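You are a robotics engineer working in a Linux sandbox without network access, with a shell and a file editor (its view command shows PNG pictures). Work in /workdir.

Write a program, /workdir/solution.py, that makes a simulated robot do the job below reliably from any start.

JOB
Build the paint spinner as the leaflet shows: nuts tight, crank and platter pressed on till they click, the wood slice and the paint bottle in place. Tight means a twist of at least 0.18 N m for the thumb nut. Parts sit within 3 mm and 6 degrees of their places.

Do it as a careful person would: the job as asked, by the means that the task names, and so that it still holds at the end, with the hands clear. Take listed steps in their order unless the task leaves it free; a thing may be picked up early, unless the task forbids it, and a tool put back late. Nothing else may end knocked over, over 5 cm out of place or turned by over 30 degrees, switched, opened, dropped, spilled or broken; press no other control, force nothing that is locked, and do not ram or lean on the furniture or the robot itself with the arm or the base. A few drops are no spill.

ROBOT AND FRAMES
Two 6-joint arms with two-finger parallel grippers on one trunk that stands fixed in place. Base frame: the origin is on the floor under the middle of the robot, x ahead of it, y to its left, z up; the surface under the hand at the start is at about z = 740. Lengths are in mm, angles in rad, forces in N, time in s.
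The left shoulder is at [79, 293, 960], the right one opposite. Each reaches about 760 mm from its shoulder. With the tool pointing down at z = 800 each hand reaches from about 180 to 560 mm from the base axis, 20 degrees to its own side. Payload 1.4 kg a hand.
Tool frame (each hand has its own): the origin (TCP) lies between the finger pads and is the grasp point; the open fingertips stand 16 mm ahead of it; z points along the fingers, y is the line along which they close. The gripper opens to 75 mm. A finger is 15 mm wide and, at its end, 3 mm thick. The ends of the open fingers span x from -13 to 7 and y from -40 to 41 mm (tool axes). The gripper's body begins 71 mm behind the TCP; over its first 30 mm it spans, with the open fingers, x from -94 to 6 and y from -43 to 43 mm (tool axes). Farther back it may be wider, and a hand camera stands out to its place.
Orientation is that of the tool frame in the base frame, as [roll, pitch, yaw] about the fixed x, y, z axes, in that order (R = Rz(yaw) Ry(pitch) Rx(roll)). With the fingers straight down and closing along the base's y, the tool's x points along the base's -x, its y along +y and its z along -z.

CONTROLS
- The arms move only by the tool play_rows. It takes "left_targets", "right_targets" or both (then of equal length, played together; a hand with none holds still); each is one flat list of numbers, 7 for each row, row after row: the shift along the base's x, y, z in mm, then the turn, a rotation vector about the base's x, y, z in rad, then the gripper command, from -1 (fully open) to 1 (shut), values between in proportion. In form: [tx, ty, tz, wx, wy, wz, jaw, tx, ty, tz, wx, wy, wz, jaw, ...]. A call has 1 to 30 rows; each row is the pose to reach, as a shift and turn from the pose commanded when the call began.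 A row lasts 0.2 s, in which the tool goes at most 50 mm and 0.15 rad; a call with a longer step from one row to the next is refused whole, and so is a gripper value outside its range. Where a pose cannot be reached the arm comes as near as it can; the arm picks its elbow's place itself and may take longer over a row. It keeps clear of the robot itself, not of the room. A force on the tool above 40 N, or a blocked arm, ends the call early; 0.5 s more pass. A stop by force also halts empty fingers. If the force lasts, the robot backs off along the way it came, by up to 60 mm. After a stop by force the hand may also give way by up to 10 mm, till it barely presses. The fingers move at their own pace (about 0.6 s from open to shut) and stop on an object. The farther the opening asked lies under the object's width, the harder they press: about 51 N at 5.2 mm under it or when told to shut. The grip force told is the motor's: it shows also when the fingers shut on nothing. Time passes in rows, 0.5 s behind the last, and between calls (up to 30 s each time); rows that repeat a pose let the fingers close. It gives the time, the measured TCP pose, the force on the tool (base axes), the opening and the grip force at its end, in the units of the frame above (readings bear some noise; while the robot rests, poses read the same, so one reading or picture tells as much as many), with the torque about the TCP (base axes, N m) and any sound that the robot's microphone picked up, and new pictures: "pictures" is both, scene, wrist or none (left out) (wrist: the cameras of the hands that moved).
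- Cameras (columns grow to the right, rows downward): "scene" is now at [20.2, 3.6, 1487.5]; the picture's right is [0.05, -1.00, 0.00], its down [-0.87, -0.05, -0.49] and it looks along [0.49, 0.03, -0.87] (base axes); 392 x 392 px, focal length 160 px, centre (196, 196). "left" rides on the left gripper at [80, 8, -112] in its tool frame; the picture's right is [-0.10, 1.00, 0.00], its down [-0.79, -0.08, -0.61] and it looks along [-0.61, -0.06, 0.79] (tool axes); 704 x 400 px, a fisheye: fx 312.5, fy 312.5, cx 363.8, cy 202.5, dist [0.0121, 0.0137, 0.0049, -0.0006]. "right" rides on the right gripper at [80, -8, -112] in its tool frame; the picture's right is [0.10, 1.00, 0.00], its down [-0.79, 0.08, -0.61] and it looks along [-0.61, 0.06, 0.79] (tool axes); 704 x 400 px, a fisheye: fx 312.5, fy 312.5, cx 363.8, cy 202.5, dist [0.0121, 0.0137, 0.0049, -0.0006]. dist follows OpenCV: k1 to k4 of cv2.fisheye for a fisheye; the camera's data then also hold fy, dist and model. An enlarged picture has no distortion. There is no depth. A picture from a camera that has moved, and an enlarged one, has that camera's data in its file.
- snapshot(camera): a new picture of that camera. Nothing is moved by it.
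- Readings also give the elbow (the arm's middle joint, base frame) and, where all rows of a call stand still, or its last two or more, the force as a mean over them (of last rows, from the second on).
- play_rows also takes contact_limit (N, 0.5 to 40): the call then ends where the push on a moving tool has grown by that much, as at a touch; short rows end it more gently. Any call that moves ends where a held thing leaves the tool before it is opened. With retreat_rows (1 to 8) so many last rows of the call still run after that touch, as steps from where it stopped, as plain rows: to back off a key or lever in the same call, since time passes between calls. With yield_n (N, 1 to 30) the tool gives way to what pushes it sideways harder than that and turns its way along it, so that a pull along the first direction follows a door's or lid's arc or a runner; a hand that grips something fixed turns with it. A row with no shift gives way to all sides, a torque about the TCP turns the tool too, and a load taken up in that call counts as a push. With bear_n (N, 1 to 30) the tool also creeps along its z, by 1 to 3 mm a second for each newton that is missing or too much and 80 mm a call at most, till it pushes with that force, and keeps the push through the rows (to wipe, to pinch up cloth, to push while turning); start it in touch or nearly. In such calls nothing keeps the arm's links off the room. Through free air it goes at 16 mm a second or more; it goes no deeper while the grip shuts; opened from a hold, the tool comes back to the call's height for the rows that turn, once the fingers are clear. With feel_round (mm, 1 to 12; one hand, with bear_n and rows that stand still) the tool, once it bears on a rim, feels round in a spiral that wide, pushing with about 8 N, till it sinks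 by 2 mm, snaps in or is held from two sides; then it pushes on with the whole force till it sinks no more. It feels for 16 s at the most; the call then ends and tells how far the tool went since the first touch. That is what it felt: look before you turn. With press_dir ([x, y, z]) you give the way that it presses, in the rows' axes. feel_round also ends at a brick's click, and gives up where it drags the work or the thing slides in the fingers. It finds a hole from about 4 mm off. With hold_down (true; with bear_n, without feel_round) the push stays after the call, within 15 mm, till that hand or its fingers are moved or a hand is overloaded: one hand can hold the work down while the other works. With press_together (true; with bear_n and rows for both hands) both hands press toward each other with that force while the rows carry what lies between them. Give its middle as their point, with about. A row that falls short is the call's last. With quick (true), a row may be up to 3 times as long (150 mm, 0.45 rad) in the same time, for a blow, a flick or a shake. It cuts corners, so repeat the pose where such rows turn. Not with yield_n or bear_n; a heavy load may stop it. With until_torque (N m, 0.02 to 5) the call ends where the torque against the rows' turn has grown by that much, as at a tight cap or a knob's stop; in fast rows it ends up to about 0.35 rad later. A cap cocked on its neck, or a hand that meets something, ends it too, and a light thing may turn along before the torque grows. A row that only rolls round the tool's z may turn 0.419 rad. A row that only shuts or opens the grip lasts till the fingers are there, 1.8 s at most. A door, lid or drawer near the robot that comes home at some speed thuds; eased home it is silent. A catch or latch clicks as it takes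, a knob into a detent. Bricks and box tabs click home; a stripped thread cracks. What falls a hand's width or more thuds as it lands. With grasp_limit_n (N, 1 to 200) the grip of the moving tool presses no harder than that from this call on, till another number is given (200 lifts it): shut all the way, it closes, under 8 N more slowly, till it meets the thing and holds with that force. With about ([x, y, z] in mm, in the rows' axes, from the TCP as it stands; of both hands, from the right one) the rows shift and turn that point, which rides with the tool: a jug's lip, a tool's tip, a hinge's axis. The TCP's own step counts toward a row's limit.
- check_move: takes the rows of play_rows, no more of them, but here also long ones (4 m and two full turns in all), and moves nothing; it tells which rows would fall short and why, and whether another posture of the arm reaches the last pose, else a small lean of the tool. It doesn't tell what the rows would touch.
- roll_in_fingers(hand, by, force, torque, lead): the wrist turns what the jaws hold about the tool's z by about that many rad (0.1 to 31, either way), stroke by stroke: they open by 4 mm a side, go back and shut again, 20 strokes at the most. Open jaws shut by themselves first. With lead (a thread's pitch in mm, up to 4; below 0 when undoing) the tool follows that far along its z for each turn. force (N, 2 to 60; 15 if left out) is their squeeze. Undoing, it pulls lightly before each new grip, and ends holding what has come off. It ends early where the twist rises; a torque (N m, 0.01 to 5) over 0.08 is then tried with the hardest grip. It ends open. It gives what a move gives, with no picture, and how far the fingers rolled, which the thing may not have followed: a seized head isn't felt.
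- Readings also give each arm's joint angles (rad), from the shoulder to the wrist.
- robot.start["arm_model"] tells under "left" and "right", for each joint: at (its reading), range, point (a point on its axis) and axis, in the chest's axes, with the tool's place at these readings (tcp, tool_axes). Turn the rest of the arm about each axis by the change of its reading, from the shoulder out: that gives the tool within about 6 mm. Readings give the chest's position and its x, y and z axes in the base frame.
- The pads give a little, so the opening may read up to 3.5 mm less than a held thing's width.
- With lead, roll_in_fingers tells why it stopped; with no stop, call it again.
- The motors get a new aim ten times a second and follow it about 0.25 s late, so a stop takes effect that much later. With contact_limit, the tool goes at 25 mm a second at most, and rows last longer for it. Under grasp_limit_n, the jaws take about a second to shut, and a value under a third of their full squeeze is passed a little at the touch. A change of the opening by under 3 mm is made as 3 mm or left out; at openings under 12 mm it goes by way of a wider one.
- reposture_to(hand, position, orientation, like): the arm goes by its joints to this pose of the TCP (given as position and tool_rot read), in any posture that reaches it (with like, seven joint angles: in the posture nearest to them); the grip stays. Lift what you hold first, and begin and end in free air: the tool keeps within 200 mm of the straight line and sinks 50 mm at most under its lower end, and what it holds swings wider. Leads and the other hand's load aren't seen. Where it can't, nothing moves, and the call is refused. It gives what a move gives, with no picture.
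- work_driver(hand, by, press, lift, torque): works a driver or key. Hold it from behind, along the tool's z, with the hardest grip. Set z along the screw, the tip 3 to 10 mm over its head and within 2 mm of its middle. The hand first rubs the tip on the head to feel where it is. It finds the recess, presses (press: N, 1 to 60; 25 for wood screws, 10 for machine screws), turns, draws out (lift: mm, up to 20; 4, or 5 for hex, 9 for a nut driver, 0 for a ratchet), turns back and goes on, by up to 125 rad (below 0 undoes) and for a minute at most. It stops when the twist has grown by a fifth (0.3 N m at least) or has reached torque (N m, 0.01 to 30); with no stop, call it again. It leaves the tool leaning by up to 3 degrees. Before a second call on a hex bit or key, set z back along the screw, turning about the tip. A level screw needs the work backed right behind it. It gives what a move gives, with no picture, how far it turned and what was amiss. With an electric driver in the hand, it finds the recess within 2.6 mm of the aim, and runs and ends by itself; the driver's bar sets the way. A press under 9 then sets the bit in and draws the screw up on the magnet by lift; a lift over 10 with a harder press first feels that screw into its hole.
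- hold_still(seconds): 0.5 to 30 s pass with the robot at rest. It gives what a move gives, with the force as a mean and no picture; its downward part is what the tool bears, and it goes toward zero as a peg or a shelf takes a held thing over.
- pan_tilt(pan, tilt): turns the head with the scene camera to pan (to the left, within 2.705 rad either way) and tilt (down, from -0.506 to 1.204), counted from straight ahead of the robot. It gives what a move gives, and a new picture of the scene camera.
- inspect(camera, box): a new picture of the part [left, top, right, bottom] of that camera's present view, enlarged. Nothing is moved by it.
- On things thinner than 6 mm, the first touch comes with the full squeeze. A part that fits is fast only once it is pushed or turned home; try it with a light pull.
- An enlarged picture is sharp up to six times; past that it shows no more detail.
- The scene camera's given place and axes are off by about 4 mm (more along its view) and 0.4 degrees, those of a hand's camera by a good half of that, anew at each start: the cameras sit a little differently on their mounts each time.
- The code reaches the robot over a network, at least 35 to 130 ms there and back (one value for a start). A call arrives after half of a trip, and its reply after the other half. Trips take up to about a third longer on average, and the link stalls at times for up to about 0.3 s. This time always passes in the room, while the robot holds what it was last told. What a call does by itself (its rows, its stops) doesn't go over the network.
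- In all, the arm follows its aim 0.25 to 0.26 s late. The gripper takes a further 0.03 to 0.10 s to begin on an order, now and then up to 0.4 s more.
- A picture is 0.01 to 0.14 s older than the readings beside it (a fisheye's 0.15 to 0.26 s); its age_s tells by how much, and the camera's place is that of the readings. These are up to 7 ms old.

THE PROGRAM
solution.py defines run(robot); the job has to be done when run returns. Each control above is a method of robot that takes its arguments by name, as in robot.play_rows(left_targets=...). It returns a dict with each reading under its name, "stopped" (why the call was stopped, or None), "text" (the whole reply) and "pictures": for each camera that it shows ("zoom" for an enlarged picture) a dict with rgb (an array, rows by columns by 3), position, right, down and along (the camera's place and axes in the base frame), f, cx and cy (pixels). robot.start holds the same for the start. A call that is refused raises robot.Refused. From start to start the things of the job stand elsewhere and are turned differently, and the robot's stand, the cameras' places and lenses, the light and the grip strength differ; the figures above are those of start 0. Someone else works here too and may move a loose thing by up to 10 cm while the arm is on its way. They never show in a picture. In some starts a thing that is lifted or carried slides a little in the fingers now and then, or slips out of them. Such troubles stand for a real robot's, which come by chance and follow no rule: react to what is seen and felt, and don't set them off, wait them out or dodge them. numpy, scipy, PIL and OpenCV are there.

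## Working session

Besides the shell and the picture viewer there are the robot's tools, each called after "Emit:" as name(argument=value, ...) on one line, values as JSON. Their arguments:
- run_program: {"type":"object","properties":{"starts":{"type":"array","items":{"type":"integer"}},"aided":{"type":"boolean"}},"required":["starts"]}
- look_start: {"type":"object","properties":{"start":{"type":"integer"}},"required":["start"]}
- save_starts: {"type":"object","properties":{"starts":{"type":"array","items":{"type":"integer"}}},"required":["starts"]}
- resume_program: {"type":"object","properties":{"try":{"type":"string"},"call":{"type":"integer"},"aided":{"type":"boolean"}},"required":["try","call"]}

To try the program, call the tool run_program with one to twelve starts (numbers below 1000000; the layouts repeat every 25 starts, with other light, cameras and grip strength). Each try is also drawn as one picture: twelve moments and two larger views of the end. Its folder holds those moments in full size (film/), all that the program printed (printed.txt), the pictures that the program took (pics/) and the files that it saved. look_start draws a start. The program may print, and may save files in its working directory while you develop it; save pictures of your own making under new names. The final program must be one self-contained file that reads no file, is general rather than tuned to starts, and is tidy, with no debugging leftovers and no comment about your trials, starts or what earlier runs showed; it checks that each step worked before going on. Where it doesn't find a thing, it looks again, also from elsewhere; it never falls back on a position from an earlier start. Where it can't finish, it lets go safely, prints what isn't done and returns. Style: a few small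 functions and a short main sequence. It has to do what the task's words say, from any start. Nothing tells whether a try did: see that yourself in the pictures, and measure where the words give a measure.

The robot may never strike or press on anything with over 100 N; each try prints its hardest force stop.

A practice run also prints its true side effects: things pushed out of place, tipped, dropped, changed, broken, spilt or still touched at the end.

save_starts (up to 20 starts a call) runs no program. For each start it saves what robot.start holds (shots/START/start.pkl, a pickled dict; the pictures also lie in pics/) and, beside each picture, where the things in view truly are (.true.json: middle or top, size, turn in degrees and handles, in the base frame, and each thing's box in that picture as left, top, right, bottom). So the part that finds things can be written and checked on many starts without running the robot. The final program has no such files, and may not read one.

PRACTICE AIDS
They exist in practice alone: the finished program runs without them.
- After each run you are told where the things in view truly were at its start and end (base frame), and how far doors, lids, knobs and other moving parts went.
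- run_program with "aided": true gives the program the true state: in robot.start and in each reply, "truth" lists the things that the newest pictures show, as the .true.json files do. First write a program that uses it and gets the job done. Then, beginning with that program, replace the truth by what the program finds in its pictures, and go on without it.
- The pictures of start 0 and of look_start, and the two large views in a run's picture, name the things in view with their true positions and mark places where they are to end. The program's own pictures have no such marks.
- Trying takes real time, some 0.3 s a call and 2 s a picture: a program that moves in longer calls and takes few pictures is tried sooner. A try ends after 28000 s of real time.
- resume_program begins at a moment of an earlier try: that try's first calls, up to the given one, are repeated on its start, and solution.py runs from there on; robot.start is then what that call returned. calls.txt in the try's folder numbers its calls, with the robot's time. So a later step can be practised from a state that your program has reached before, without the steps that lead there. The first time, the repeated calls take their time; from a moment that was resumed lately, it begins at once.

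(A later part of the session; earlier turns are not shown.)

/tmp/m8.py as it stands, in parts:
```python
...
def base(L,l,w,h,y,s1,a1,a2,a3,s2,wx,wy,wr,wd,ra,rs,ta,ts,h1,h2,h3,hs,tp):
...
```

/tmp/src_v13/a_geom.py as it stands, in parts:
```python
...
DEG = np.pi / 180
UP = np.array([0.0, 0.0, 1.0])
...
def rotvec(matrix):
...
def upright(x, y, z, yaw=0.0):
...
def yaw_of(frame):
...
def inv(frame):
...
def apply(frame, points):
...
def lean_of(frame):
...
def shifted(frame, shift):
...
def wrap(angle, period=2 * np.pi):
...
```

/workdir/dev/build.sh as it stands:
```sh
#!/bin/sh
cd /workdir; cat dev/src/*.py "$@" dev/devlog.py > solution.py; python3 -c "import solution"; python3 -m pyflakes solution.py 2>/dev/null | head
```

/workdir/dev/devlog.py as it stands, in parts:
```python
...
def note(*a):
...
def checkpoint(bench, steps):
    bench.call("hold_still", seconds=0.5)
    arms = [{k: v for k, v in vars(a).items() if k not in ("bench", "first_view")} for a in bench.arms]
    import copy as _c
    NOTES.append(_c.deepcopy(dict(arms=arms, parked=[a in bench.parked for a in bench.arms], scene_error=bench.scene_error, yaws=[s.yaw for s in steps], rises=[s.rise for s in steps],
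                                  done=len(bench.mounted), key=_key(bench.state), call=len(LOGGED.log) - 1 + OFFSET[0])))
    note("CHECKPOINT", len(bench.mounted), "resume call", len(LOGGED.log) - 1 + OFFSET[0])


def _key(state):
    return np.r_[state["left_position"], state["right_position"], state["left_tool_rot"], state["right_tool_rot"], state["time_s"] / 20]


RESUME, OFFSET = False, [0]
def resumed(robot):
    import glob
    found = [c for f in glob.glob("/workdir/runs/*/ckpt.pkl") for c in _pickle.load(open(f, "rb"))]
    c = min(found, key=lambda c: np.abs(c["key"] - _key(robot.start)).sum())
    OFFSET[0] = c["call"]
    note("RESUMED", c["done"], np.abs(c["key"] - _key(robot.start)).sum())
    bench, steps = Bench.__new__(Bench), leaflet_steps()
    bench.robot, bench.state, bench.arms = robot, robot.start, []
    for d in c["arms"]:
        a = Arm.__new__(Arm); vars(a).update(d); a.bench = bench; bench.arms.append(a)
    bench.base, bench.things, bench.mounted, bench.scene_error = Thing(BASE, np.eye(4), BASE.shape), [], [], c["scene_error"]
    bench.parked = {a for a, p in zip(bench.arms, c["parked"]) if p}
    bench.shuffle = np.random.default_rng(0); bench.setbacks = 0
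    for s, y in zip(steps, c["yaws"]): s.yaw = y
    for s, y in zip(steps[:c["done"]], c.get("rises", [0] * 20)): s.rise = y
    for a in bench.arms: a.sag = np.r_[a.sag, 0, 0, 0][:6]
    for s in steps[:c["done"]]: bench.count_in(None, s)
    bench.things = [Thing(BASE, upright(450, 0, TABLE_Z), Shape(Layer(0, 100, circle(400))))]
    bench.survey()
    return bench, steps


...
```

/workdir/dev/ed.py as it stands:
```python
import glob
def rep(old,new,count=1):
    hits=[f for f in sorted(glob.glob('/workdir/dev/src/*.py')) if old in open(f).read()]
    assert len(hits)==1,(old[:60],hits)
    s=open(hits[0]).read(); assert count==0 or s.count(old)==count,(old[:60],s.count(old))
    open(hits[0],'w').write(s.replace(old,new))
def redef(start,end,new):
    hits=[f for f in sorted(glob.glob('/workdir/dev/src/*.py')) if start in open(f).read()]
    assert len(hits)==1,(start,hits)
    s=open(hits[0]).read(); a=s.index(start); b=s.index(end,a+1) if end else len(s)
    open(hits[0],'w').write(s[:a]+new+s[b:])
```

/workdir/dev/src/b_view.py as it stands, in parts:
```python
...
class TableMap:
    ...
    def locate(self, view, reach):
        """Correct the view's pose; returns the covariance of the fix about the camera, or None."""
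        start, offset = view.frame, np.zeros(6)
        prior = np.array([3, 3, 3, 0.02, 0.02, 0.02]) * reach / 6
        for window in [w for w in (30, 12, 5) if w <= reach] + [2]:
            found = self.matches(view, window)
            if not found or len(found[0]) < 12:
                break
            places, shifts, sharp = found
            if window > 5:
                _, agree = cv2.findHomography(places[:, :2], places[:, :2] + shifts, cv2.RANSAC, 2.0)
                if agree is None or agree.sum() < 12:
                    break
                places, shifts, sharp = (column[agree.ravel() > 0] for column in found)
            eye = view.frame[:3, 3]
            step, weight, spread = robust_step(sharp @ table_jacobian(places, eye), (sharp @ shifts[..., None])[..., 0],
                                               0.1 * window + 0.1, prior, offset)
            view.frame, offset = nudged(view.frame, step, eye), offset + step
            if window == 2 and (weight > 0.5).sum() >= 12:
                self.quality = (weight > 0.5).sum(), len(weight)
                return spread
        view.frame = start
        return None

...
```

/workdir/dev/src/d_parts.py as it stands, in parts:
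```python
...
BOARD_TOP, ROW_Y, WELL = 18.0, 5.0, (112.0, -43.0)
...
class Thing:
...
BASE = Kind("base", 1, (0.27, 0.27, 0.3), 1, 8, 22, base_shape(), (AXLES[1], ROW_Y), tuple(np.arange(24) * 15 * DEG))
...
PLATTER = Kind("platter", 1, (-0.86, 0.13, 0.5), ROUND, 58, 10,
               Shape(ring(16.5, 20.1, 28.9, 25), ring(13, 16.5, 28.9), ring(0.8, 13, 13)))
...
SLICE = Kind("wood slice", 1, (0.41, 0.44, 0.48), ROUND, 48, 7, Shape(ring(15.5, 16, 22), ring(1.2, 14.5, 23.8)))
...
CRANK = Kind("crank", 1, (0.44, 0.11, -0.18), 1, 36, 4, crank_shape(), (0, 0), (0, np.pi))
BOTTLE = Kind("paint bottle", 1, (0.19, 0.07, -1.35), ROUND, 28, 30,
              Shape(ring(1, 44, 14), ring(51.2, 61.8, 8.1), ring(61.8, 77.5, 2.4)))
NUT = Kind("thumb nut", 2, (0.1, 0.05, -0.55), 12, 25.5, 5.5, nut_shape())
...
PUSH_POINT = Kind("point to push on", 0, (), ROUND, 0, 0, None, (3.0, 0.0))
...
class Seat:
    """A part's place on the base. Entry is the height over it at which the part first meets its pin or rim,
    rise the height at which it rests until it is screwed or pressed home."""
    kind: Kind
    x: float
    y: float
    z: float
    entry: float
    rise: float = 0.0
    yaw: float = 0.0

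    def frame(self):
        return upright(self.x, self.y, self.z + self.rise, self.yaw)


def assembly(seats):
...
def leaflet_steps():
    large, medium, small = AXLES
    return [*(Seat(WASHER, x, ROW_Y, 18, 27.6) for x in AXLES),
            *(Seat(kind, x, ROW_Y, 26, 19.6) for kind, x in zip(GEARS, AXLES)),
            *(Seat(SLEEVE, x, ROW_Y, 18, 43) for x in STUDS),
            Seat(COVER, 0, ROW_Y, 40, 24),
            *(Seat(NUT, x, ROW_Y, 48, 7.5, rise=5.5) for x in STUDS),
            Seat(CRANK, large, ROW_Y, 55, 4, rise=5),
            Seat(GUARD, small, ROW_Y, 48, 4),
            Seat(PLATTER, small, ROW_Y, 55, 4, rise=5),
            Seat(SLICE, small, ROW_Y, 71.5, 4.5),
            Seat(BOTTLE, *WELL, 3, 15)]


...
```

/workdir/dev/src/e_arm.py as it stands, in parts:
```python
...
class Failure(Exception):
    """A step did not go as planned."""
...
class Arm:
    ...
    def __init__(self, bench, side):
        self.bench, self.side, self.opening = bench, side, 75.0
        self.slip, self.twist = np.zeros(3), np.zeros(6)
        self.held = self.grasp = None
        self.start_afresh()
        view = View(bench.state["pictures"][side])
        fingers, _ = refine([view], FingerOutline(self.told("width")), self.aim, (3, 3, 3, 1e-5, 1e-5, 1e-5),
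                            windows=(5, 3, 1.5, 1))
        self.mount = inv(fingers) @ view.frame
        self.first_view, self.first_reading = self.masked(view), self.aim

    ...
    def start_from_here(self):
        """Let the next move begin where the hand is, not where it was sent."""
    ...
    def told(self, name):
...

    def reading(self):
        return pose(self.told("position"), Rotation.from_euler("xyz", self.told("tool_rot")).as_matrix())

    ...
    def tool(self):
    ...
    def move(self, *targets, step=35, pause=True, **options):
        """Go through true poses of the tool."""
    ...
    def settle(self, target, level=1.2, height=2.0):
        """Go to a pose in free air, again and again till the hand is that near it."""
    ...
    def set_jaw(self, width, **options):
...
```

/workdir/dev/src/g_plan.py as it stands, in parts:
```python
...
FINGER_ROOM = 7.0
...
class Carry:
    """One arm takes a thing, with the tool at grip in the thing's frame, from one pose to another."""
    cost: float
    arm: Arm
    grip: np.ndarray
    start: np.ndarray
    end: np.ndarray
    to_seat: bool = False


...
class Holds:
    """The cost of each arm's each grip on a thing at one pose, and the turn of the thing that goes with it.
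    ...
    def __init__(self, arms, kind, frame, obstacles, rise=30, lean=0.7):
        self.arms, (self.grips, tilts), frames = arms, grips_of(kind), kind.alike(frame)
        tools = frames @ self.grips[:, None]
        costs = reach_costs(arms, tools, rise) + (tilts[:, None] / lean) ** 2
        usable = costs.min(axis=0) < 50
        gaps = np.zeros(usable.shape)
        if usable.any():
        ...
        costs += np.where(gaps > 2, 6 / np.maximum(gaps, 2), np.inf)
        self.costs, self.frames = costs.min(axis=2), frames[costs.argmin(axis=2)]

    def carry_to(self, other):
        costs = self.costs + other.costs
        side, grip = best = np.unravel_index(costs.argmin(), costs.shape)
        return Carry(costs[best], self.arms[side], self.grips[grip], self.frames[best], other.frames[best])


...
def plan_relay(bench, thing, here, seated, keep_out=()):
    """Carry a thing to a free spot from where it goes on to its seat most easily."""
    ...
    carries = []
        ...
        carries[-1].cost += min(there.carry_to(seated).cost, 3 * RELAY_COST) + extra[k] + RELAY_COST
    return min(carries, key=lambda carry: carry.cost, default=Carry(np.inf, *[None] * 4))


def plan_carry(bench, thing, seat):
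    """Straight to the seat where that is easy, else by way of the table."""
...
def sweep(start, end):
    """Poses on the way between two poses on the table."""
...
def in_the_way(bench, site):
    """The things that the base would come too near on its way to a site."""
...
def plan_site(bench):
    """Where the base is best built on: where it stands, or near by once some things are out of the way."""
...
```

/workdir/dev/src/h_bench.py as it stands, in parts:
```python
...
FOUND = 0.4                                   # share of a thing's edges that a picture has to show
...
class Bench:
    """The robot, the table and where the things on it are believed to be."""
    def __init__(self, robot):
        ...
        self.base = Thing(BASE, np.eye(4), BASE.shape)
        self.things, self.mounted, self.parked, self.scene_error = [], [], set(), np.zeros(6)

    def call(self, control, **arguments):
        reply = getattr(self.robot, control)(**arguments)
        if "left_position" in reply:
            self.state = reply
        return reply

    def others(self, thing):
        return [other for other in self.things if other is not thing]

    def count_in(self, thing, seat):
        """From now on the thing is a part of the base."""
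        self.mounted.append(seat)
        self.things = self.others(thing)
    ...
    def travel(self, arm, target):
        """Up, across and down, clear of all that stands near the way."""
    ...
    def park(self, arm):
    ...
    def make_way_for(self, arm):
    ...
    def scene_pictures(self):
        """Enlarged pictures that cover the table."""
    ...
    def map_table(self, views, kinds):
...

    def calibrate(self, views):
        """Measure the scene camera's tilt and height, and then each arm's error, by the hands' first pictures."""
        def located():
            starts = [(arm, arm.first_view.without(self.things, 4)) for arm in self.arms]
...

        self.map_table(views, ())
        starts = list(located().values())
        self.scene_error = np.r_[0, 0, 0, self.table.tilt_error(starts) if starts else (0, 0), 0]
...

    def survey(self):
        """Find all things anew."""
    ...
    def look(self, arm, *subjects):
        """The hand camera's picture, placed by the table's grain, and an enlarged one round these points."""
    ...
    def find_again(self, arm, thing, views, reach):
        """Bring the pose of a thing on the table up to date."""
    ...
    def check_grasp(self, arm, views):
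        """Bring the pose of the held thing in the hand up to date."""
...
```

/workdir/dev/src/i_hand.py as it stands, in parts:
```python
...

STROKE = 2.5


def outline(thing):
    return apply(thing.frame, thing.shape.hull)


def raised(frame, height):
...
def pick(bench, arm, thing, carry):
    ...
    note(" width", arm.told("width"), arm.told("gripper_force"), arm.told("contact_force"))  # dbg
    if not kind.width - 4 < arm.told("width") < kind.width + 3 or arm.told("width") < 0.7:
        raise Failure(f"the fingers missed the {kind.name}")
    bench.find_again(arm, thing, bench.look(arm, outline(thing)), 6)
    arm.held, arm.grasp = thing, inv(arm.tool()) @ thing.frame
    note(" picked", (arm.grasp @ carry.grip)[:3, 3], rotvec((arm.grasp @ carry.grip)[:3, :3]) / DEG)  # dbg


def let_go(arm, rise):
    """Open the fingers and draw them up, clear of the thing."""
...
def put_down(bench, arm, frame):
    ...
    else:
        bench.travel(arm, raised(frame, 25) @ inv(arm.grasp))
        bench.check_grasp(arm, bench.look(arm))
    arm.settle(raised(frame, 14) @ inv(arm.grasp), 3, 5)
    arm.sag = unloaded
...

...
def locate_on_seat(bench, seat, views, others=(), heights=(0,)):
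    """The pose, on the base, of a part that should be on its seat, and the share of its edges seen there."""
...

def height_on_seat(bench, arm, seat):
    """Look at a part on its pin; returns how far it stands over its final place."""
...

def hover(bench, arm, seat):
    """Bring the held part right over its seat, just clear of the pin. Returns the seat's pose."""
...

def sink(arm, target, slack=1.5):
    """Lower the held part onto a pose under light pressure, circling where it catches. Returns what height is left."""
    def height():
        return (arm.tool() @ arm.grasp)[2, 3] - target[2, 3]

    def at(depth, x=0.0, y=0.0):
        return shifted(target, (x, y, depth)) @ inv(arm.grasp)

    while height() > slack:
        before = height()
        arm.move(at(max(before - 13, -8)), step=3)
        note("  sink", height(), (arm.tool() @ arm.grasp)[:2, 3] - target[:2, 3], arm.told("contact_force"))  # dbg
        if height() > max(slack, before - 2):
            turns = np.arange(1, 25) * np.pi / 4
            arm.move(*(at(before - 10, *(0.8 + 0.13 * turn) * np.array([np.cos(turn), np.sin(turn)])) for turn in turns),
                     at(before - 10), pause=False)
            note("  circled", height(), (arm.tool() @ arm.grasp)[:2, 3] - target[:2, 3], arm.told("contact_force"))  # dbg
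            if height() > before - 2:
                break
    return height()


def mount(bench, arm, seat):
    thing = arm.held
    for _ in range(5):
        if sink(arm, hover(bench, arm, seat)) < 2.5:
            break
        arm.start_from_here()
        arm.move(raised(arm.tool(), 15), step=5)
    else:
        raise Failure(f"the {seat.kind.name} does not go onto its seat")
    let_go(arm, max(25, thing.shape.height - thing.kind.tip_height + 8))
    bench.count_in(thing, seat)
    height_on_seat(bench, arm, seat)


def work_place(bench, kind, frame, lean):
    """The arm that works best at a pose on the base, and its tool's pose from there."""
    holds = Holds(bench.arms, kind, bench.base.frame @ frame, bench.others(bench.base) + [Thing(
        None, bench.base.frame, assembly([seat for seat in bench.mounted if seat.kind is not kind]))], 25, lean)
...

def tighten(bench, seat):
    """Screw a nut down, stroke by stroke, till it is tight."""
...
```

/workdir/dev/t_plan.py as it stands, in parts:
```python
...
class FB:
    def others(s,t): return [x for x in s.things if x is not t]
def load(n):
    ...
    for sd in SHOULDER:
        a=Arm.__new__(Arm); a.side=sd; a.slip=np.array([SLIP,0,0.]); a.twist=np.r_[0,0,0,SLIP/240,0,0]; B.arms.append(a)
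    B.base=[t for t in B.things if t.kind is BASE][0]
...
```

```bash
cd /workdir; cp -r dev/src /tmp/src_v17; cat > /tmp/e.py <<'EOF'
exec(open('/workdir/dev/ed.py').read())
rep('''import copy
import itertools
from dataclasses''','''import copy
import itertools
from collections import Counter
from contextlib import suppress
from dataclasses''')
rep('''            Seat(CRANK, large, ROW_Y, 55, 4, rise=5),''','''            Seat(CRANK, large, ROW_Y, 55, 7, rise=2),''')
rep('''            Seat(PLATTER, small, ROW_Y, 55, 4, rise=5),
            Seat(SLICE, small, ROW_Y, 71.5, 4.5),
            Seat(BOTTLE, *WELL, 3, 15)]''','''            Seat(PLATTER, small, ROW_Y, 55, 7, rise=2),
            Seat(SLICE, small, ROW_Y, 70.5, 5),
            Seat(BOTTLE, *WELL, 6.5, 11.5)]''')
rep('''    yaw: float = 0.0

    def frame''','''    yaw: float = 0.0
    tried: bool = False

    def frame''')
rep('''                self.quality = (weight > 0.5).sum(), len(weight)''','''                self.quality = (weight > 0.5).sum(), len(weight)  # dbg''')
rep('''        self.held = self.grasp = None
''','''        self.held = self.grasp = self.source = None
        self.misses = Counter()
''')
rep('''    def reading(self):''','''    def holds(self, kind):
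        return max(kind.width - 4, 0.7) < self.told("width") < kind.width + 3

    def reading(self):''')
rep('''    arm: Arm
    grip: np.ndarray
    start: np.ndarray
    end: np.ndarray
''','''    arm: Arm = None
    number: int = 0
    grip: np.ndarray = None
    start: np.ndarray = None
    end: np.ndarray = None
''')
rep('''Carry(np.inf, *[None] * 4)''','Carry(np.inf)')
rep('''        side, grip = best = np.unravel_index(costs.argmin(), costs.shape)
        return Carry(costs[best], self.arms[side], self.grips[grip], self.frames[best], other.frames[best])''','''        side, number = best = np.unravel_index(costs.argmin(), costs.shape)
        return Carry(costs[best], self.arms[side], number, self.grips[number], self.frames[best], other.frames[best])''')
rep('''        self.costs, self.frames = costs.min(axis=2), frames[costs.argmin(axis=2)]
''','''        self.costs, self.frames = costs.min(axis=2), frames[costs.argmin(axis=2)]
        self.costs += [[0.7 * arm.misses[kind, number] for number in range(len(tilts))] for arm in arms]
''')
rep('''        self.things, self.mounted, self.parked, self.scene_error = [], [], set(), np.zeros(6)

    def call(self, control, **arguments):
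        reply = getattr(self.robot, control)(**arguments)
        if "left_position" in reply:
            self.state = reply
        return reply
''','''        self.things, self.mounted, self.parked, self.scene_error = [], [], set(), np.zeros(6)
        self.clicked = False

    def call(self, control, **arguments):
        try:
            reply = getattr(self.robot, control)(**arguments)
        except self.robot.Refused as refusal:
            raise Failure(f"{control} was refused: {refusal}") from None
        if "left_position" in reply:
            self.state = reply
        self.clicked |= "snap" in reply["text"].partition("heard:")[2].partition("\\n")[0]
        return reply
''')
redef('STROKE = 2.5','def outline','''STROKE = 2.5      # turn of a nut between two grips
TIGHT = 0.3       # twist to be read on a nut, the wrist's friction included
TRIES = 7


''')
rep('''    if not kind.width - 4 < arm.told("width") < kind.width + 3 or arm.told("width") < 0.7:''','''    if not arm.holds(kind):''')
rep('''    arm.held, arm.grasp = thing, inv(arm.tool()) @ thing.frame
''','''    arm.held, arm.grasp, arm.source = thing, inv(arm.tool()) @ thing.frame, thing.frame
''')
rep('''        bench.check_grasp(arm, bench.look(arm))
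''','''        with suppress(Failure):
            bench.check_grasp(arm, bench.look(arm))
''')
redef('def height_on_seat','def hover','''def look_at_seat(bench, arm, seat, heights):
    """The pose, on the base, of the part on a seat, at one of about these heights; None if it is not there."""
    views = bench.look(arm, apply(bench.base.frame @ seat.frame(), seat.kind.shape.hull))
    bench.find_again(arm, bench.base, views, 10)
    frame, share = locate_on_seat(bench, seat, views, heights=heights)
    note(" SEATED", seat.kind.name, frame[:3, 3] - (seat.x, seat.y, seat.z), lean_of(frame) / DEG, wrap(yaw_of(frame) - seat.yaw) / DEG, share)  # dbg
    absent(bench, seat, views)  # dbg
    return frame if share > FOUND else None


def sits_well(seat, frame):
    return frame is not None and abs(frame[2, 3] - seat.z - seat.rise) < 2.5 and lean_of(frame) < 4 * DEG


def update_rise(bench, arm, seat):
    """Measure how far a part that is being screwed or pressed on still stands over its place."""
    frame = look_at_seat(bench, arm, seat, (0, -2))
    if frame is None:
        raise Failure(f"the {seat.kind.name} is not to be seen on its seat")
    seat.rise, seat.yaw = frame[2, 3] - seat.z, yaw_of(frame)
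    bench.base.shape = assembly(bench.mounted)


''')
redef('def sink','def work_place','''def sink(arm, target, slack=1.5):
    """Lower the held part onto a pose under light pressure, circling where it catches. Returns what height is left."""
    def offset():
        return (arm.tool() @ arm.grasp - target)[:3, 3]

    def at(depth, x=0.0, y=0.0):
        return shifted(target, (x, y, depth)) @ inv(arm.grasp)

    while (before := offset()[2]) > slack:
        arm.move(at(max(before - 13, -8)), step=3)
        note("  sink", offset(), arm.told("contact_force"))  # dbg
        if offset()[2] > max(slack, before - 2):
            turns = np.arange(1, 25) * np.pi / 4
            spiral = (0.8 + 0.13 * turns)[:, None] * np.c_[np.cos(turns), np.sin(turns)] - offset()[:2]
            arm.move(*(at(before - 10, *point) for point in spiral), at(before - 10), pause=False)
            note("  circled", offset(), arm.told("contact_force"))  # dbg
            if offset()[2] > before - 2:
                break
    return offset()[2]


def mount(bench, arm, seat):
    thing, seat.tried = arm.held, True
    for _ in range(5):
        if sink(arm, hover(bench, arm, seat)) < 2.5:
            break
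        arm.start_from_here()
        arm.move(raised(arm.tool(), 15), step=5)
    else:
        raise Failure(f"the {seat.kind.name} does not go onto its seat")
    let_go(arm, max(25, thing.shape.height - thing.kind.tip_height + 8))
    frame = look_at_seat(bench, arm, seat, (0, 3))
    if not sits_well(seat, frame):
        raise Failure(f"the {seat.kind.name} does not sit well")
    seat.yaw = yaw_of(frame)
    bench.count_in(thing, seat)


''')
redef('def tighten',None,'''def twist_home(arm):
    """Turn the gripped nut on by small steps; True once it has held against the full twist twice running."""
    start, firm = arm.tool(), 0
    for turn in np.arange(1, 13) * 0.03:
        arm.move(start @ upright(0, 0, 0, turn))
        note("  turn", turn / DEG, rotvec((inv(start) @ arm.tool())[:3, :3]) / DEG, np.array(arm.told("moment")) * 10, arm.told("contact_force"))  # dbg
        firm = firm + 1 if arm.told("moment")[2] > TIGHT else 0
        if firm >= 2 and turn > 0.13:
            return True
    return False


def tighten(bench, seat):
    """Screw a nut down, stroke by stroke, till it is tight."""
    def at(turn, height=0.0):
        return bench.base.frame @ upright(seat.x, seat.y, seat.z + seat.rise + height, turn) @ grip

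    arm, grip = work_place(bench, NUT, upright(seat.x, seat.y, seat.z + seat.rise), 0.01)
    arm.opening, tight = NUT.width + 2 * FINGER_ROOM, False
    bench.travel(arm, at(STROKE / 2, 20))
    for stroke in range(26):
        if tight or stroke % 3 == 0:
            update_rise(bench, arm, seat)
        if tight and seat.rise < 1.5:
            arm.move(at(STROKE / 2, 25), step=10)
            return
        arm.settle(at(STROKE / 2), 1.8, 2.5)
        arm.set_jaw(0, grasp_limit_n=200)
        note("  stroke", arm.told("width"), (inv(at(STROKE / 2)) @ arm.tool())[:3, 3], arm.told("contact_force"), np.array(arm.told("moment")) * 10)  # dbg
        if not arm.holds(NUT):
            raise Failure("the fingers missed the thumb nut")
        try:
            arm.move(at(-STROKE / 2, -3), step=5 if seat.rise < 2 else 10, pause=False, until_torque=TIGHT)
            tight = False
        except Stopped:
            tight = twist_home(arm)
        note("  stroked", tight, arm.told("width"), rotvec((inv(at(0)) @ arm.tool())[:3, :3]) / DEG, (inv(at(0)) @ arm.tool())[:3, 3], arm.told("contact_force"), np.array(arm.told("moment")) * 10)  # dbg
        arm.start_from_here()
        arm.set_jaw(NUT.width + 2 * FINGER_ROOM)
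        arm.move(at(STROKE / 2, 3), step=10)
    raise Failure("the thumb nut does not come tight")


def press_home(bench, seat):
    """Push on the middle of a part with the shut fingers, harder and harder, till it clicks."""
    def at(shift):
        return shifted(bench.base.frame @ top @ tip, shift)

    top = upright(seat.x, seat.y, seat.z + seat.rise + (19 if seat.kind is CRANK else 16.5))
    arm, tip = work_place(bench, PUSH_POINT, top, 0.25)
    arm.opening = 0
    bench.travel(arm, at(28 * UP))
    update_rise(bench, arm, seat)
    arm.settle(at(6 * UP), 1.5, 3)
    push = -10 * UP
    while push[2] > -110 and not bench.clicked:
        arm.move(at(push), step=3)
        force = np.array(arm.told("contact_force"))
        note("  press", push, (arm.tool() - at(0))[:3, 3], rotvec((inv(at(0)) @ arm.tool())[:3, :3]) / DEG, force, arm.told("moment"))  # dbg
        push += [*(0.9 * force[:2]), -np.clip(34 - force[2], 2, 9)]
    arm.move(at(0), at(28 * UP), step=10)
    update_rise(bench, arm, seat)
    if not bench.clicked:
        raise Failure(f"the {seat.kind.name} has not clicked")


def carry_out(bench, thing, carry, seat=None):
    if not np.isfinite(carry.cost):
        raise Failure(f"no arm can take the {thing.kind.name} there")
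    note("CARRY", thing.kind.name, carry.arm.side, np.arccos(-carry.grip[2, 2]) / DEG, carry.to_seat, carry.start[:2, 3], carry.end[:2, 3], carry.cost)  # dbg
    arm = carry.arm
    bench.make_way_for(arm)
    arm.misses[thing.kind, carry.number] += 1
    pick(bench, arm, thing, carry)
    if carry.to_seat:
        seat.yaw = yaw_of(inv(bench.base.frame) @ carry.end)
        mount(bench, arm, seat)
    else:
        put_down(bench, arm, carry.end)
    arm.misses[thing.kind, carry.number] -= 1


def place_base(bench, steps):
    site = plan_site(bench)
    if site is bench.base.frame:
        return
    keep_out = [Thing(None, frame, BASE.shape) for frame in sweep(bench.base.frame, site)]
    for thing in in_the_way(bench, site):
        seat = next(seat for seat in steps if seat.kind is thing.kind)
        here = Holds(bench.arms, thing.kind, thing.frame, bench.things)
        seated = Holds(bench.arms, thing.kind, site @ seat.frame(), [], seat.entry + 15, 0.25)
        carry_out(bench, thing, plan_relay(bench, thing, here, seated, keep_out))
    here = Holds(bench.arms, BASE, bench.base.frame, bench.things)
    carry_out(bench, bench.base, here.carry_to(Holds(bench.arms, BASE, site, bench.others(bench.base))))
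    bench.survey()


def left_on_seat(bench, seat):
    """The part that an earlier try may have left on or over its seat."""
    top = upright(seat.x, seat.y, max(seat.z + seat.entry + seat.kind.shape.height, bench.base.shape.height))
    arm, tip = work_place(bench, PUSH_POINT, top, 0.25)
    arm.opening = 75
    bench.travel(arm, raised(bench.base.frame @ top @ tip, 15))
    frame = look_at_seat(bench, arm, seat, np.arange(0, seat.entry + 2, 2.5))
    return None if frame is None else Thing(seat.kind, bench.base.frame @ frame, seat.kind.shape)


def fit_part(bench, seat):
    """Bring a part to its seat, by way of the table where one grip does not do."""
    things = [thing for thing in bench.things if thing.kind is seat.kind]
    if seat.tried and (thing := left_on_seat(bench, seat)):
        if sits_well(seat, inv(bench.base.frame) @ thing.frame):
            seat.yaw = yaw_of(inv(bench.base.frame) @ thing.frame)
            return bench.count_in(thing, seat)
        things = [thing]
        bench.things.append(thing)
    if not things:
        raise Failure(f"no {seat.kind.name} is to be seen")
    for _ in range(4):
        carry, thing = min(((plan_carry(bench, thing, seat), thing) for thing in things), key=lambda plan: plan[0].cost)
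        carry_out(bench, thing, carry, seat)
        if carry.to_seat:
            return None
    raise Failure(f"the {seat.kind.name} does not come within reach of its seat")


def back_off(bench):
    """Put back or let go of what a hand holds, and lift it clear."""
    for arm in set(bench.arms) - bench.parked:
        arm.start_from_here()
        if arm.held and arm.holds(arm.held.kind):
            arm.move(raised(arm.tool(), 10 if arm.held.kind is BASE else 30), step=5)
            put_down(bench, arm, arm.source)
        else:
            arm.held = None
            arm.set_jaw(max(arm.opening, min(75, arm.told("width") + 2 * FINGER_ROOM)))
            arm.move(raised(arm.tool(), 40), step=8)


def attempt(bench, step, *arguments):
    """Carry out a step; after a setback, free the hands, look round and begin it anew."""
    for number in range(1, TRIES + 1):
        try:
            if number > 1:
                note("RETRY", number)  # dbg
                back_off(bench)
                bench.survey()
            return step(bench, *arguments)
        except Failure as failure:
            print(f"Setback: {failure}")
            note("SETBACK", failure)  # dbg
            if number == TRIES:
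                raise


def build(bench, steps):
    if not RESUME:  # dbg
        attempt(bench, Bench.calibrate)
        attempt(bench, place_base, steps)
    if RESUME and bench.mounted and bench.mounted[-1].rise > 1.5: attempt(bench, tighten if bench.mounted[-1].kind is NUT else press_home, bench.mounted[-1])  # dbg
    for seat in steps[len(bench.mounted):]:
        checkpoint(bench, steps)  # dbg
        bench.clicked = False
        attempt(bench, fit_part, seat)
        if seat.rise:
            checkpoint(bench, steps)  # dbg
            attempt(bench, tighten if seat.kind is NUT else press_home, seat)


def run(robot):
    if RESUME: bench, steps = resumed(robot)  # dbg
    else:  # dbg
        bench, steps = Bench(robot), leaflet_steps()
    STEPS[:] = steps  # dbg
    try:
        build(bench, steps)
        print("The paint spinner is built.")
    except Failure as failure:
        missing = ", ".join(seat.kind.name for seat in steps if seat not in bench.mounted)
        print(f"Not finished: {failure}. Not fitted: {missing}.")
        with suppress(Failure):
            back_off(bench)
    for arm in bench.arms:
        with suppress(Failure):
            bench.park(arm)
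    final_pictures(bench)  # dbg
''')
rep('''    def calibrate(self, views):
        """Measure the scene camera's tilt and height, and then each arm's error, by the hands' first pictures."""
''','''    def calibrate(self):
        """Measure the scene camera's tilt and height, and then each arm's error, by the hands' first pictures."""
''')
rep('''        self.map_table(views, ())
        starts = list(located().values())''','''        views, self.scene_error = self.scene_pictures(), np.zeros(6)
        self.map_table(views, ())
        starts = list(located().values())''')
EOF
python3 /tmp/e.py
python3 - <<'EOF'
p='/workdir/dev/devlog.py'; s=open(p).read()
s=s.replace('''def _key(state):''','''STEPS, _ABS = [], set()


def absent(bench, seat, views):
    k = STEPS.index(seat)
    if k + 1 < len(STEPS) and k not in _ABS and np.hypot(STEPS[k + 1].x - seat.x, STEPS[k + 1].y - seat.y) < 70:
        _ABS.add(k); s = STEPS[k + 1]
        frame, share = locate_on_seat(bench, s, views, heights=np.arange(0, s.entry + 2, 2.5))
        note(" ABSENT", s.kind.name, frame[:3, 3] - (s.x, s.y, s.z), share)


def final_pictures(bench):
    try: bench.survey()
    except Failure as e: note("FINAL SURVEY", e)


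def _key(state):''')
s=s.replace('''if k not in ("bench", "first_view")}''','''if k not in ("bench", "first_view", "misses")}''')
s=s.replace('''a.bench = bench; bench.arms''','''a.bench = bench; a.misses = Counter(); bench.arms''')
s=s.replace('''bench.shuffle = np.random.default_rng(0); bench.setbacks = 0''','''bench.clicked = False''')
open(p,'w').write(s)
p='/workdir/dev/t_plan.py'; s=open(p).read()
s=s.replace("a.side=sd;","a.side=sd; a.misses=Counter();"); open(p,'w').write(s)
EOF
dev/build.sh; python3 -c "
import pickle
L,_=pickle.load(open('runs/017_start20/log.pkl','rb'))
print(L[612][2]['text']); print(L[612][2].keys())"
```

```text
time_s: 1875.5
left_position: [475.0, 224.0, 824.8]
left_tool_rot: [-3.137, 0.042, 2.937]
left_contact_force: [-1.6, 1.0, 20.8]
left_moment: [0.0, 0.14, 0.01]
left_width: 0.0
left_gripper_force: 37.2
left_joint angles: [0.182, 0.826, 0.0, 1.276, 0.998, 1.564, -0.023]
left_elbow: [270.9, 260.8, 1139.0]
right_position: [198.5, -531.7, 962.6]
right_tool_rot: [-3.124, -0.014, 2.253]
right_contact_force: [-0.3, 0.9, 0.3]
right_moment: [-0.04, 0.0, 0.0]
right_width: 49.9
right_gripper_force: 0.1
right_joint angles: [-1.002, 0.171, 0.0, 1.71, 1.271, 1.588, -0.113]
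right_elbow: [94.9, -354.8, 1220.2]
left joints allow a turn about the tool's z of: [2.094, -2.094]
chest position: [-0.4, -0.2, 960.1]
chest axes: [[1.0, 0.0, 0.0004], [0.0, 1.0, 0.0001], [-0.0004, -0.0001, 1.0]]
head pan, tilt: [-0.002, 0.998]
heard: snap
dict_keys(['stopped', 'text', 'time_s', 'left_position', 'left_tool_rot', 'left_contact_force', 'left_moment', 'left_width', 'left_gripper_force', 'left_joint angles', 'left_elbow', 'right_position', 'right_tool_rot', 'right_contact_force', 'right_moment', 'right_width', 'right_gripper_force', 'right_joint angles', 'right_elbow', "left joints allow a turn about the tool's z of", 'chest position', 'chest axes', 'head pan, tilt', 'heard', 'pictures'])
```

```bash
cd /workdir; cat > /tmp/e.py <<'EOF'
exec(open('/workdir/dev/ed.py').read())
rep('''"snap" in reply["text"].partition("heard:")[2].partition("\\n")[0]''','''any(sound in str(reply.get("heard")) for sound in ("snap", "click"))''')
EOF
python3 /tmp/e.py; dev/build.sh
cat > /tmp/mon.sh <<'EOF'
while true; do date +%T; ps -eo pid,rss,pcpu,etime,cmd --sort=-rss | head -15 | cut -c1-150; free -m | sed -n 2p; sleep 120; done
EOF
nohup sh /tmp/mon.sh > /tmp/mon.txt 2>&1 &
```

```text
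(no output)
```

Emit:
run_program(starts=[100,103,106,107,109,110,112,115])

```text
start 100: the program ran to its end; ended at 2225 s after 1169 calls; force stops 0; side effects: none; picture: runs/018_start100/film.png
truly, at the start (base frame, mm): spinner base middle [520.0, 37.0, 770.0], turned 61.0 degrees; thick washer middle [249.0, 21.0, 744.0], turned 109.0 degrees; large gear middle [464.0, 450.0, 759.0], turned -47.0 degrees; thick washer middle [631.0, 250.0, 744.0], turned -103.0 degrees; medium gear middle [490.0, 245.0, 750.0], turned -15.0 degrees; thick washer middle [662.0, 420.0, 744.0], turned 92.0 degrees; small gear middle [319.0, 221.0, 759.0], turned -11.0 degrees; spacer sleeve middle [245.0, 187.0, 751.0], turned 36.0 degrees; spacer sleeve middle [390.0, 352.0, 751.0], turned -115.0 degrees; gear cover middle [327.0, 42.0, 746.0], turned -97.0 degrees; splash guard middle [458.0, -355.0, 757.0], turned -13.0 degrees; bare wood slice middle [469.0, -168.0, 748.0], turned -17.0 degrees; paint dropper bottle middle [379.0, -237.0, 779.0], turned 15.0 degrees; thumb nut middle [310.0, -211.0, 746.0], turned -124.0 degrees; thumb nut middle [278.0, -296.0, 746.0], turned 29.0 degrees; crank middle [555.0, -209.0, 759.0], turned 112.0 degrees
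truly, at the end (base frame, mm): spinner base middle [468.0, 41.0, 770.0], turned 67.0 degrees; large gear middle [440.0, -12.0, 785.0], turned -180.0 degrees; gear cover middle [463.0, 44.0, 786.0], turned 67.0 degrees; splash guard middle [482.0, 89.0, 805.0], turned 59.0 degrees; bare wood slice middle [469.0, -168.0, 748.0], turned -19.0 degrees; paint dropper bottle middle [379.0, -237.0, 779.0], turned 15.0 degrees; thumb nut middle [511.0, 155.0, 794.0], turned -109.0 degrees; thumb nut middle [415.0, -69.0, 794.0], turned 42.0 degrees; crank middle [444.0, -2.0, 814.0], turned 68.0 degrees; platter middle [482.0, 87.0, 805.0], turned 106.0 degrees
Setback: the washer is not where it was
Setback: the crank does not go onto its seat
Setback: the wood slice does not go onto its seat
Setback: the base is not to be seen
Setback: the base is not to be seen
Setback: the base is not to be seen
Setback: the base is not to be seen
Setback: the base is not to be seen
Setback: the base is not to be seen
Not finished: the base is not to be seen. Not fitted: wood slice, paint bottle.
real time 4719, cpu 832

start 103: the program ran to its end; ended at 2153 s after 1217 calls; force stops 0; side effects: none; picture: runs/018_start103/film.png
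truly, at the start (base frame, mm): spinner base middle [628.0, -23.0, 770.0], turned -97.0 degrees; thick washer middle [501.0, 168.0, 744.0], turned 1.0 degrees; large gear middle [675.0, 269.0, 759.0], turned 83.0 degrees; thick washer middle [562.0, 393.0, 744.0], turned -118.0 degrees; medium gear middle [565.0, 172.0, 750.0], turned -82.0 degrees; thick washer middle [715.0, 352.0, 744.0], turned -38.0 degrees; small gear middle [535.0, 295.0, 759.0], turned 107.0 degrees; spacer sleeve middle [409.0, 246.0, 751.0], turned -54.0 degrees; spacer sleeve middle [669.0, 192.0, 751.0], turned 147.0 degrees; gear cover middle [441.0, -17.0, 746.0], turned 111.0 degrees; splash guard middle [657.0, -272.0, 757.0], turned 143.0 degrees; bare wood slice middle [542.0, -501.0, 748.0], turned -3.0 degrees; paint dropper bottle middle [443.0, -307.0, 779.0], turned 138.0 degrees; thumb nut middle [588.0, -403.0, 746.0], turned -134.0 degrees; thumb nut middle [603.0, -516.0, 746.0], turned 173.0 degrees; crank middle [448.0, -405.0, 759.0], turned -62.0 degrees
truly, at the end (base frame, mm): spinner base middle [434.0, -7.0, 770.0], turned -99.0 degrees; large gear middle [449.0, 51.0, 785.0], turned 79.0 degrees; medium gear middle [438.0, -14.0, 776.0], turned 81.0 degrees; small gear middle [431.0, -55.0, 785.0], turned 44.0 degrees; spacer sleeve middle [419.0, -128.0, 769.0], turned 99.0 degrees; gear cover middle [439.0, -8.0, 786.0], turned -100.0 degrees; splash guard middle [431.0, -55.0, 805.0], turned 176.0 degrees; bare wood slice middle [432.0, -54.0, 818.0], turned -37.0 degrees; paint dropper bottle middle [374.0, -110.0, 785.0], turned 162.0 degrees; thumb nut middle [459.0, 113.0, 794.0], turned -115.0 degrees; thumb nut middle [419.0, -128.0, 794.0], turned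 -171.0 degrees; crank middle [447.0, 40.0, 814.0], turned -100.0 degrees; platter middle [431.0, -55.0, 805.0], turned -159.0 degrees
Setback: stopped in row 5 (left hand): the held thing left the tool; the commanded pose is now the measured one
The paint spinner is built.
real time 4599, cpu 646

start 106: the program ran to its end; ended at 2057 s after 1101 calls; force stops 0; side effects: none; picture: runs/018_start106/film.png
truly, at the start (base frame, mm): spinner base middle [519.0, 123.0, 770.0], turned -100.0 degrees; thick washer middle [337.0, 445.0, 744.0], turned -79.0 degrees; large gear middle [702.0, 288.0, 759.0], turned -173.0 degrees; thick washer middle [286.0, 34.0, 744.0], turned 4.0 degrees; medium gear middle [415.0, 442.0, 750.0], turned 118.0 degrees; thick washer middle [338.0, 190.0, 744.0], turned 136.0 degrees; small gear middle [575.0, 367.0, 759.0], turned -25.0 degrees; spacer sleeve middle [270.0, 285.0, 751.0], turned 123.0 degrees; spacer sleeve middle [356.0, 302.0, 751.0], turned -59.0 degrees; gear cover middle [360.0, -26.0, 746.0], turned 94.0 degrees; splash guard middle [524.0, -155.0, 757.0], turned -90.0 degrees; bare wood slice middle [627.0, -353.0, 748.0], turned 60.0 degrees; paint dropper bottle middle [457.0, -403.0, 779.0], turned 66.0 degrees; thumb nut middle [478.0, -246.0, 746.0], turned 89.0 degrees; thumb nut middle [427.0, -212.0, 746.0], turned 166.0 degrees; crank middle [360.0, -334.0, 759.0], turned -54.0 degrees
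truly, at the end (base frame, mm): spinner base middle [431.0, 87.0, 770.0], turned -104.0 degrees; large gear middle [450.0, 144.0, 785.0], turned 170.0 degrees; medium gear middle [435.0, 79.0, 776.0], turned 23.0 degrees; gear cover middle [435.0, 85.0, 786.0], turned -104.0 degrees; splash guard middle [425.0, 38.0, 805.0], turned -53.0 degrees; bare wood slice middle [426.0, 38.0, 818.0], turned 107.0 degrees; paint dropper bottle middle [364.0, -11.0, 785.0], turned 99.0 degrees; thumb nut middle [465.0, 204.0, 794.0], turned -150.0 degrees; crank middle [448.0, 133.0, 814.0], turned -104.0 degrees; platter middle [425.0, 38.0, 805.0], turned 149.0 degrees
The paint spinner is built.
real time 4429, cpu 586

start 107: the program ran to its end; ended at 1519 s after 860 calls; force stops 0; side effects: none; picture: runs/018_start107/film.png
truly, at the start (base frame, mm): spinner base middle [474.0, 8.0, 770.0], turned -76.0 degrees; thick washer middle [254.0, 52.0, 744.0], turned 110.0 degrees; large gear middle [491.0, 232.0, 759.0], turned -90.0 degrees; thick washer middle [473.0, 347.0, 744.0], turned -177.0 degrees; medium gear middle [592.0, 284.0, 750.0], turned 84.0 degrees; thick washer middle [555.0, 402.0, 744.0], turned 91.0 degrees; small gear middle [287.0, 361.0, 759.0], turned -81.0 degrees; spacer sleeve middle [647.0, 77.0, 751.0], turned 173.0 degrees; spacer sleeve middle [491.0, 476.0, 751.0], turned -113.0 degrees; gear cover middle [321.0, -28.0, 746.0], turned -89.0 degrees; splash guard middle [561.0, -228.0, 757.0], turned -93.0 degrees; bare wood slice middle [628.0, -80.0, 748.0], turned 85.0 degrees; paint dropper bottle middle [411.0, -315.0, 779.0], turned 161.0 degrees; thumb nut middle [403.0, -252.0, 746.0], turned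 -170.0 degrees; thumb nut middle [325.0, -270.0, 746.0], turned -9.0 degrees; crank middle [423.0, -458.0, 759.0], turned -2.0 degrees
truly, at the end (base frame, mm): spinner base middle [439.0, 15.0, 770.0], turned -88.0 degrees; large gear middle [441.0, 75.0, 785.0], turned -133.0 degrees; medium gear middle [445.0, 8.0, 776.0], turned 41.0 degrees; thick washer middle [445.0, -34.0, 762.0], turned 50.0 degrees; small gear middle [446.0, -34.0, 785.0], turned -160.0 degrees; spacer sleeve middle [449.0, -107.0, 769.0], turned 133.0 degrees; spacer sleeve middle [439.0, 137.0, 769.0], turned -19.0 degrees; gear cover middle [444.0, 15.0, 786.0], turned -88.0 degrees; splash guard middle [561.0, -228.0, 757.0], turned -93.0 degrees; bare wood slice middle [628.0, -80.0, 748.0], turned 85.0 degrees; paint dropper bottle middle [411.0, -315.0, 779.0], turned 161.0 degrees; thumb nut middle [439.0, 137.0, 794.0], turned -167.0 degrees; crank middle [313.0, -20.0, 759.0], turned -10.0 degrees; platter middle [694.0, -319.0, 750.0], turned -45.0 degrees
Setback: the crank is not where it was
Setback: the base is not to be seen
Setback: the base is not to be seen
Setback: the base is not to be seen
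Setback: the base is not to be seen
Setback: the base is not to be seen
Setback: the base is not to be seen
Not finished: the base is not to be seen. Not fitted: crank, splash guard, platter, wood slice, paint bottle.
real time 3484, cpu 442

start 109: the program ran to its end; ended at 1571 s after 897 calls; force stops 0; side effects: none; picture: runs/018_start109/film.png
truly, at the start (base frame, mm): spinner base middle [485.0, -93.0, 770.0], turned -97.0 degrees; thick washer middle [325.0, -208.0, 744.0], turned -136.0 degrees; large gear middle [519.0, 408.0, 759.0], turned -148.0 degrees; thick washer middle [403.0, 292.0, 744.0], turned 111.0 degrees; medium gear middle [311.0, 267.0, 750.0], turned -97.0 degrees; thick washer middle [549.0, 140.0, 744.0], turned 50.0 degrees; small gear middle [589.0, 208.0, 759.0], turned -152.0 degrees; spacer sleeve middle [660.0, 57.0, 751.0], turned -26.0 degrees; spacer sleeve middle [377.0, 158.0, 751.0], turned 167.0 degrees; gear cover middle [318.0, -10.0, 746.0], turned -97.0 degrees; splash guard middle [518.0, -391.0, 757.0], turned -116.0 degrees; bare wood slice middle [289.0, -525.0, 748.0], turned -116.0 degrees; paint dropper bottle middle [638.0, -351.0, 779.0], turned 88.0 degrees; thumb nut middle [480.0, -285.0, 746.0], turned 82.0 degrees; thumb nut middle [350.0, -290.0, 746.0], turned 58.0 degrees; crank middle [324.0, -360.0, 759.0], turned 85.0 degrees
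truly, at the end (base frame, mm): spinner base middle [430.0, -57.0, 770.0], turned -100.0 degrees; large gear middle [445.0, 1.0, 785.0], turned 139.0 degrees; medium gear middle [434.0, -65.0, 776.0], turned 107.0 degrees; small gear middle [427.0, -106.0, 785.0], turned 152.0 degrees; spacer sleeve middle [415.0, -178.0, 769.0], turned -89.0 degrees; gear cover middle [435.0, -59.0, 786.0], turned -100.0 degrees; splash guard middle [518.0, -391.0, 757.0], turned -116.0 degrees; bare wood slice middle [289.0, -525.0, 748.0], turned -116.0 degrees; paint dropper bottle middle [638.0, -351.0, 779.0], turned 88.0 degrees; thumb nut middle [415.0, -179.0, 794.0], turned 59.0 degrees; thumb nut middle [455.0, 62.0, 794.0], turned -30.0 degrees; crank middle [324.0, -360.0, 759.0], turned 85.0 degrees; platter middle [563.0, -548.0, 750.0], turned 41.0 degrees
Setback: no crank is to be seen
Setback: no crank is to be seen
Setback: no crank is to be seen
Setback: no crank is to be seen
Setback: no crank is to be seen
Setback: no crank is to be seen
Setback: no crank is to be seen
Not finished: no crank is to be seen. Not fitted: crank, splash guard, platter, wood slice, paint bottle.
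real time 3667, cpu 476

start 110: the program ran to its end; ended at 2115 s after 1176 calls; force stops 0; side effects: none; picture: runs/018_start110/film.png
truly, at the start (base frame, mm): spinner base middle [470.0, -10.0, 770.0], turned -90.0 degrees; thick washer middle [344.0, -69.0, 744.0], turned 178.0 degrees; large gear middle [442.0, 384.0, 759.0], turned 168.0 degrees; thick washer middle [592.0, -7.0, 744.0], turned 163.0 degrees; medium gear middle [355.0, 224.0, 750.0], turned -168.0 degrees; thick washer middle [573.0, 421.0, 744.0], turned -165.0 degrees; small gear middle [257.0, 176.0, 759.0], turned 117.0 degrees; spacer sleeve middle [605.0, 174.0, 751.0], turned 93.0 degrees; spacer sleeve middle [341.0, 105.0, 751.0], turned 68.0 degrees; gear cover middle [284.0, -31.0, 746.0], turned -89.0 degrees; splash guard middle [677.0, -363.0, 757.0], turned 84.0 degrees; bare wood slice middle [350.0, -152.0, 748.0], turned 173.0 degrees; paint dropper bottle middle [567.0, -194.0, 779.0], turned 119.0 degrees; thumb nut middle [582.0, -333.0, 746.0], turned -132.0 degrees; thumb nut middle [419.0, -213.0, 746.0], turned -10.0 degrees; crank middle [479.0, -261.0, 759.0], turned -109.0 degrees
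truly, at the end (base frame, mm): spinner base middle [445.0, 36.0, 770.0], turned -92.0 degrees; large gear middle [453.0, 95.0, 785.0], turned 102.0 degrees; medium gear middle [450.0, 29.0, 776.0], turned 63.0 degrees; small gear middle [449.0, -13.0, 785.0], turned 87.0 degrees; spacer sleeve middle [445.0, -87.0, 769.0], turned 62.0 degrees; gear cover middle [451.0, 35.0, 786.0], turned -93.0 degrees; splash guard middle [449.0, -13.0, 805.0], turned 73.0 degrees; bare wood slice middle [449.0, -12.0, 818.0], turned -173.0 degrees; paint dropper bottle middle [398.0, -75.0, 785.0], turned 136.0 degrees; thumb nut middle [445.0, -86.0, 794.0], turned -82.0 degrees; thumb nut middle [455.0, 157.0, 794.0], turned 13.0 degrees; crank middle [453.0, 84.0, 814.0], turned -91.0 degrees; platter middle [449.0, -13.0, 805.0], turned 15.0 degrees
Setback: the cover does not go onto its seat
The paint spinner is built.
real time 4587, cpu 668

start 112: the program ran to its end; ended at 2849 s after 1498 calls; force stops 0; side effects: none; picture: runs/018_start112/film.png
truly, at the start (base frame, mm): spinner base middle [520.0, -15.0, 770.0], turned -83.0 degrees; thick washer middle [399.0, 240.0, 744.0], turned -108.0 degrees; large gear middle [432.0, 393.0, 759.0], turned -58.0 degrees; thick washer middle [314.0, 372.0, 744.0], turned -47.0 degrees; medium gear middle [577.0, 219.0, 750.0], turned -96.0 degrees; thick washer middle [470.0, 165.0, 744.0], turned 27.0 degrees; small gear middle [468.0, 262.0, 759.0], turned 142.0 degrees; spacer sleeve middle [637.0, 368.0, 751.0], turned -107.0 degrees; gear cover middle [387.0, -21.0, 746.0], turned -89.0 degrees; splash guard middle [501.0, -376.0, 757.0], turned 77.0 degrees; bare wood slice middle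 [369.0, -321.0, 748.0], turned 36.0 degrees; paint dropper bottle middle [608.0, -260.0, 779.0], turned -45.0 degrees; thumb nut middle [332.0, -196.0, 746.0], turned -175.0 degrees; thumb nut middle [419.0, -242.0, 746.0], turned 26.0 degrees; crank middle [378.0, -450.0, 759.0], turned -91.0 degrees; platter middle [659.0, -138.0, 750.0], turned -80.0 degrees
truly, at the end (base frame, mm): spinner base middle [467.0, -38.0, 770.0], turned -85.0 degrees; large gear middle [467.0, 23.0, 785.0], turned -30.0 degrees; medium gear middle [473.0, -44.0, 776.0], turned -175.0 degrees; small gear middle [476.0, -85.0, 785.0], turned 109.0 degrees; spacer sleeve middle [482.0, -159.0, 769.0], turned 139.0 degrees; gear cover middle [472.0, -38.0, 786.0], turned -85.0 degrees; splash guard middle [477.0, -85.0, 805.0], turned 127.0 degrees; bare wood slice middle [476.0, -86.0, 818.0], turned 14.0 degrees; paint dropper bottle middle [435.0, -153.0, 785.0], turned -2.0 degrees; thumb nut middle [483.0, -159.0, 794.0], turned 137.0 degrees; thumb nut middle [461.0, 84.0, 794.0], turned 22.0 degrees; crank middle [468.0, 12.0, 814.0], turned -86.0 degrees
Setback: the cover is not where it was
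Setback: no thumb nut is to be seen
Setback: the crank does not go onto its seat
Setback: the crank does not go onto its seat
Setback: the crank does not go onto its seat
Setback: the crank does not go onto its seat
The paint spinner is built.
real time 5692, cpu 1029

start 115: the program ran to its end; ended at 2206 s after 1135 calls; force stops 0; side effects: none; picture: runs/018_start115/film.png
truly, at the start (base frame, mm): spinner base middle [513.0, 159.0, 770.0], turned -88.0 degrees; thick washer middle [582.0, 521.0, 744.0], turned -63.0 degrees; large gear middle [508.0, 417.0, 759.0], turned -66.0 degrees; thick washer middle [341.0, 352.0, 744.0], turned 80.0 degrees; medium gear middle [642.0, 98.0, 750.0], turned -90.0 degrees; thick washer middle [361.0, 411.0, 744.0], turned 146.0 degrees; small gear middle [648.0, 170.0, 759.0], turned -108.0 degrees; spacer sleeve middle [363.0, 532.0, 751.0], turned -4.0 degrees; spacer sleeve middle [406.0, 349.0, 751.0], turned -11.0 degrees; gear cover middle [358.0, 147.0, 746.0], turned 101.0 degrees; splash guard middle [548.0, -90.0, 757.0], turned -95.0 degrees; bare wood slice middle [567.0, -274.0, 748.0], turned 112.0 degrees; paint dropper bottle middle [503.0, -200.0, 779.0], turned 81.0 degrees; thumb nut middle [380.0, -236.0, 746.0], turned -80.0 degrees; thumb nut middle [505.0, -380.0, 746.0], turned -85.0 degrees; crank middle [332.0, -67.0, 759.0], turned -70.0 degrees
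truly, at the end (base frame, mm): spinner base middle [428.0, 183.0, 770.0], turned -89.0 degrees; large gear middle [432.0, 244.0, 785.0], turned -66.0 degrees; medium gear middle [433.0, 177.0, 776.0], turned -150.0 degrees; gear cover middle [432.0, 183.0, 786.0], turned -89.0 degrees; splash guard middle [433.0, 134.0, 805.0], turned -30.0 degrees; bare wood slice middle [434.0, 136.0, 818.0], turned 155.0 degrees; paint dropper bottle middle [388.0, 70.0, 785.0], turned 93.0 degrees; thumb nut middle [431.0, 306.0, 794.0], turned -12.0 degrees; thumb nut middle [435.0, 62.0, 794.0], turned 105.0 degrees; crank middle [432.0, 233.0, 814.0], turned -90.0 degrees; platter middle [434.0, 135.0, 805.0], turned -85.0 degrees
The paint spinner is built.
real time 4775, cpu 698
```

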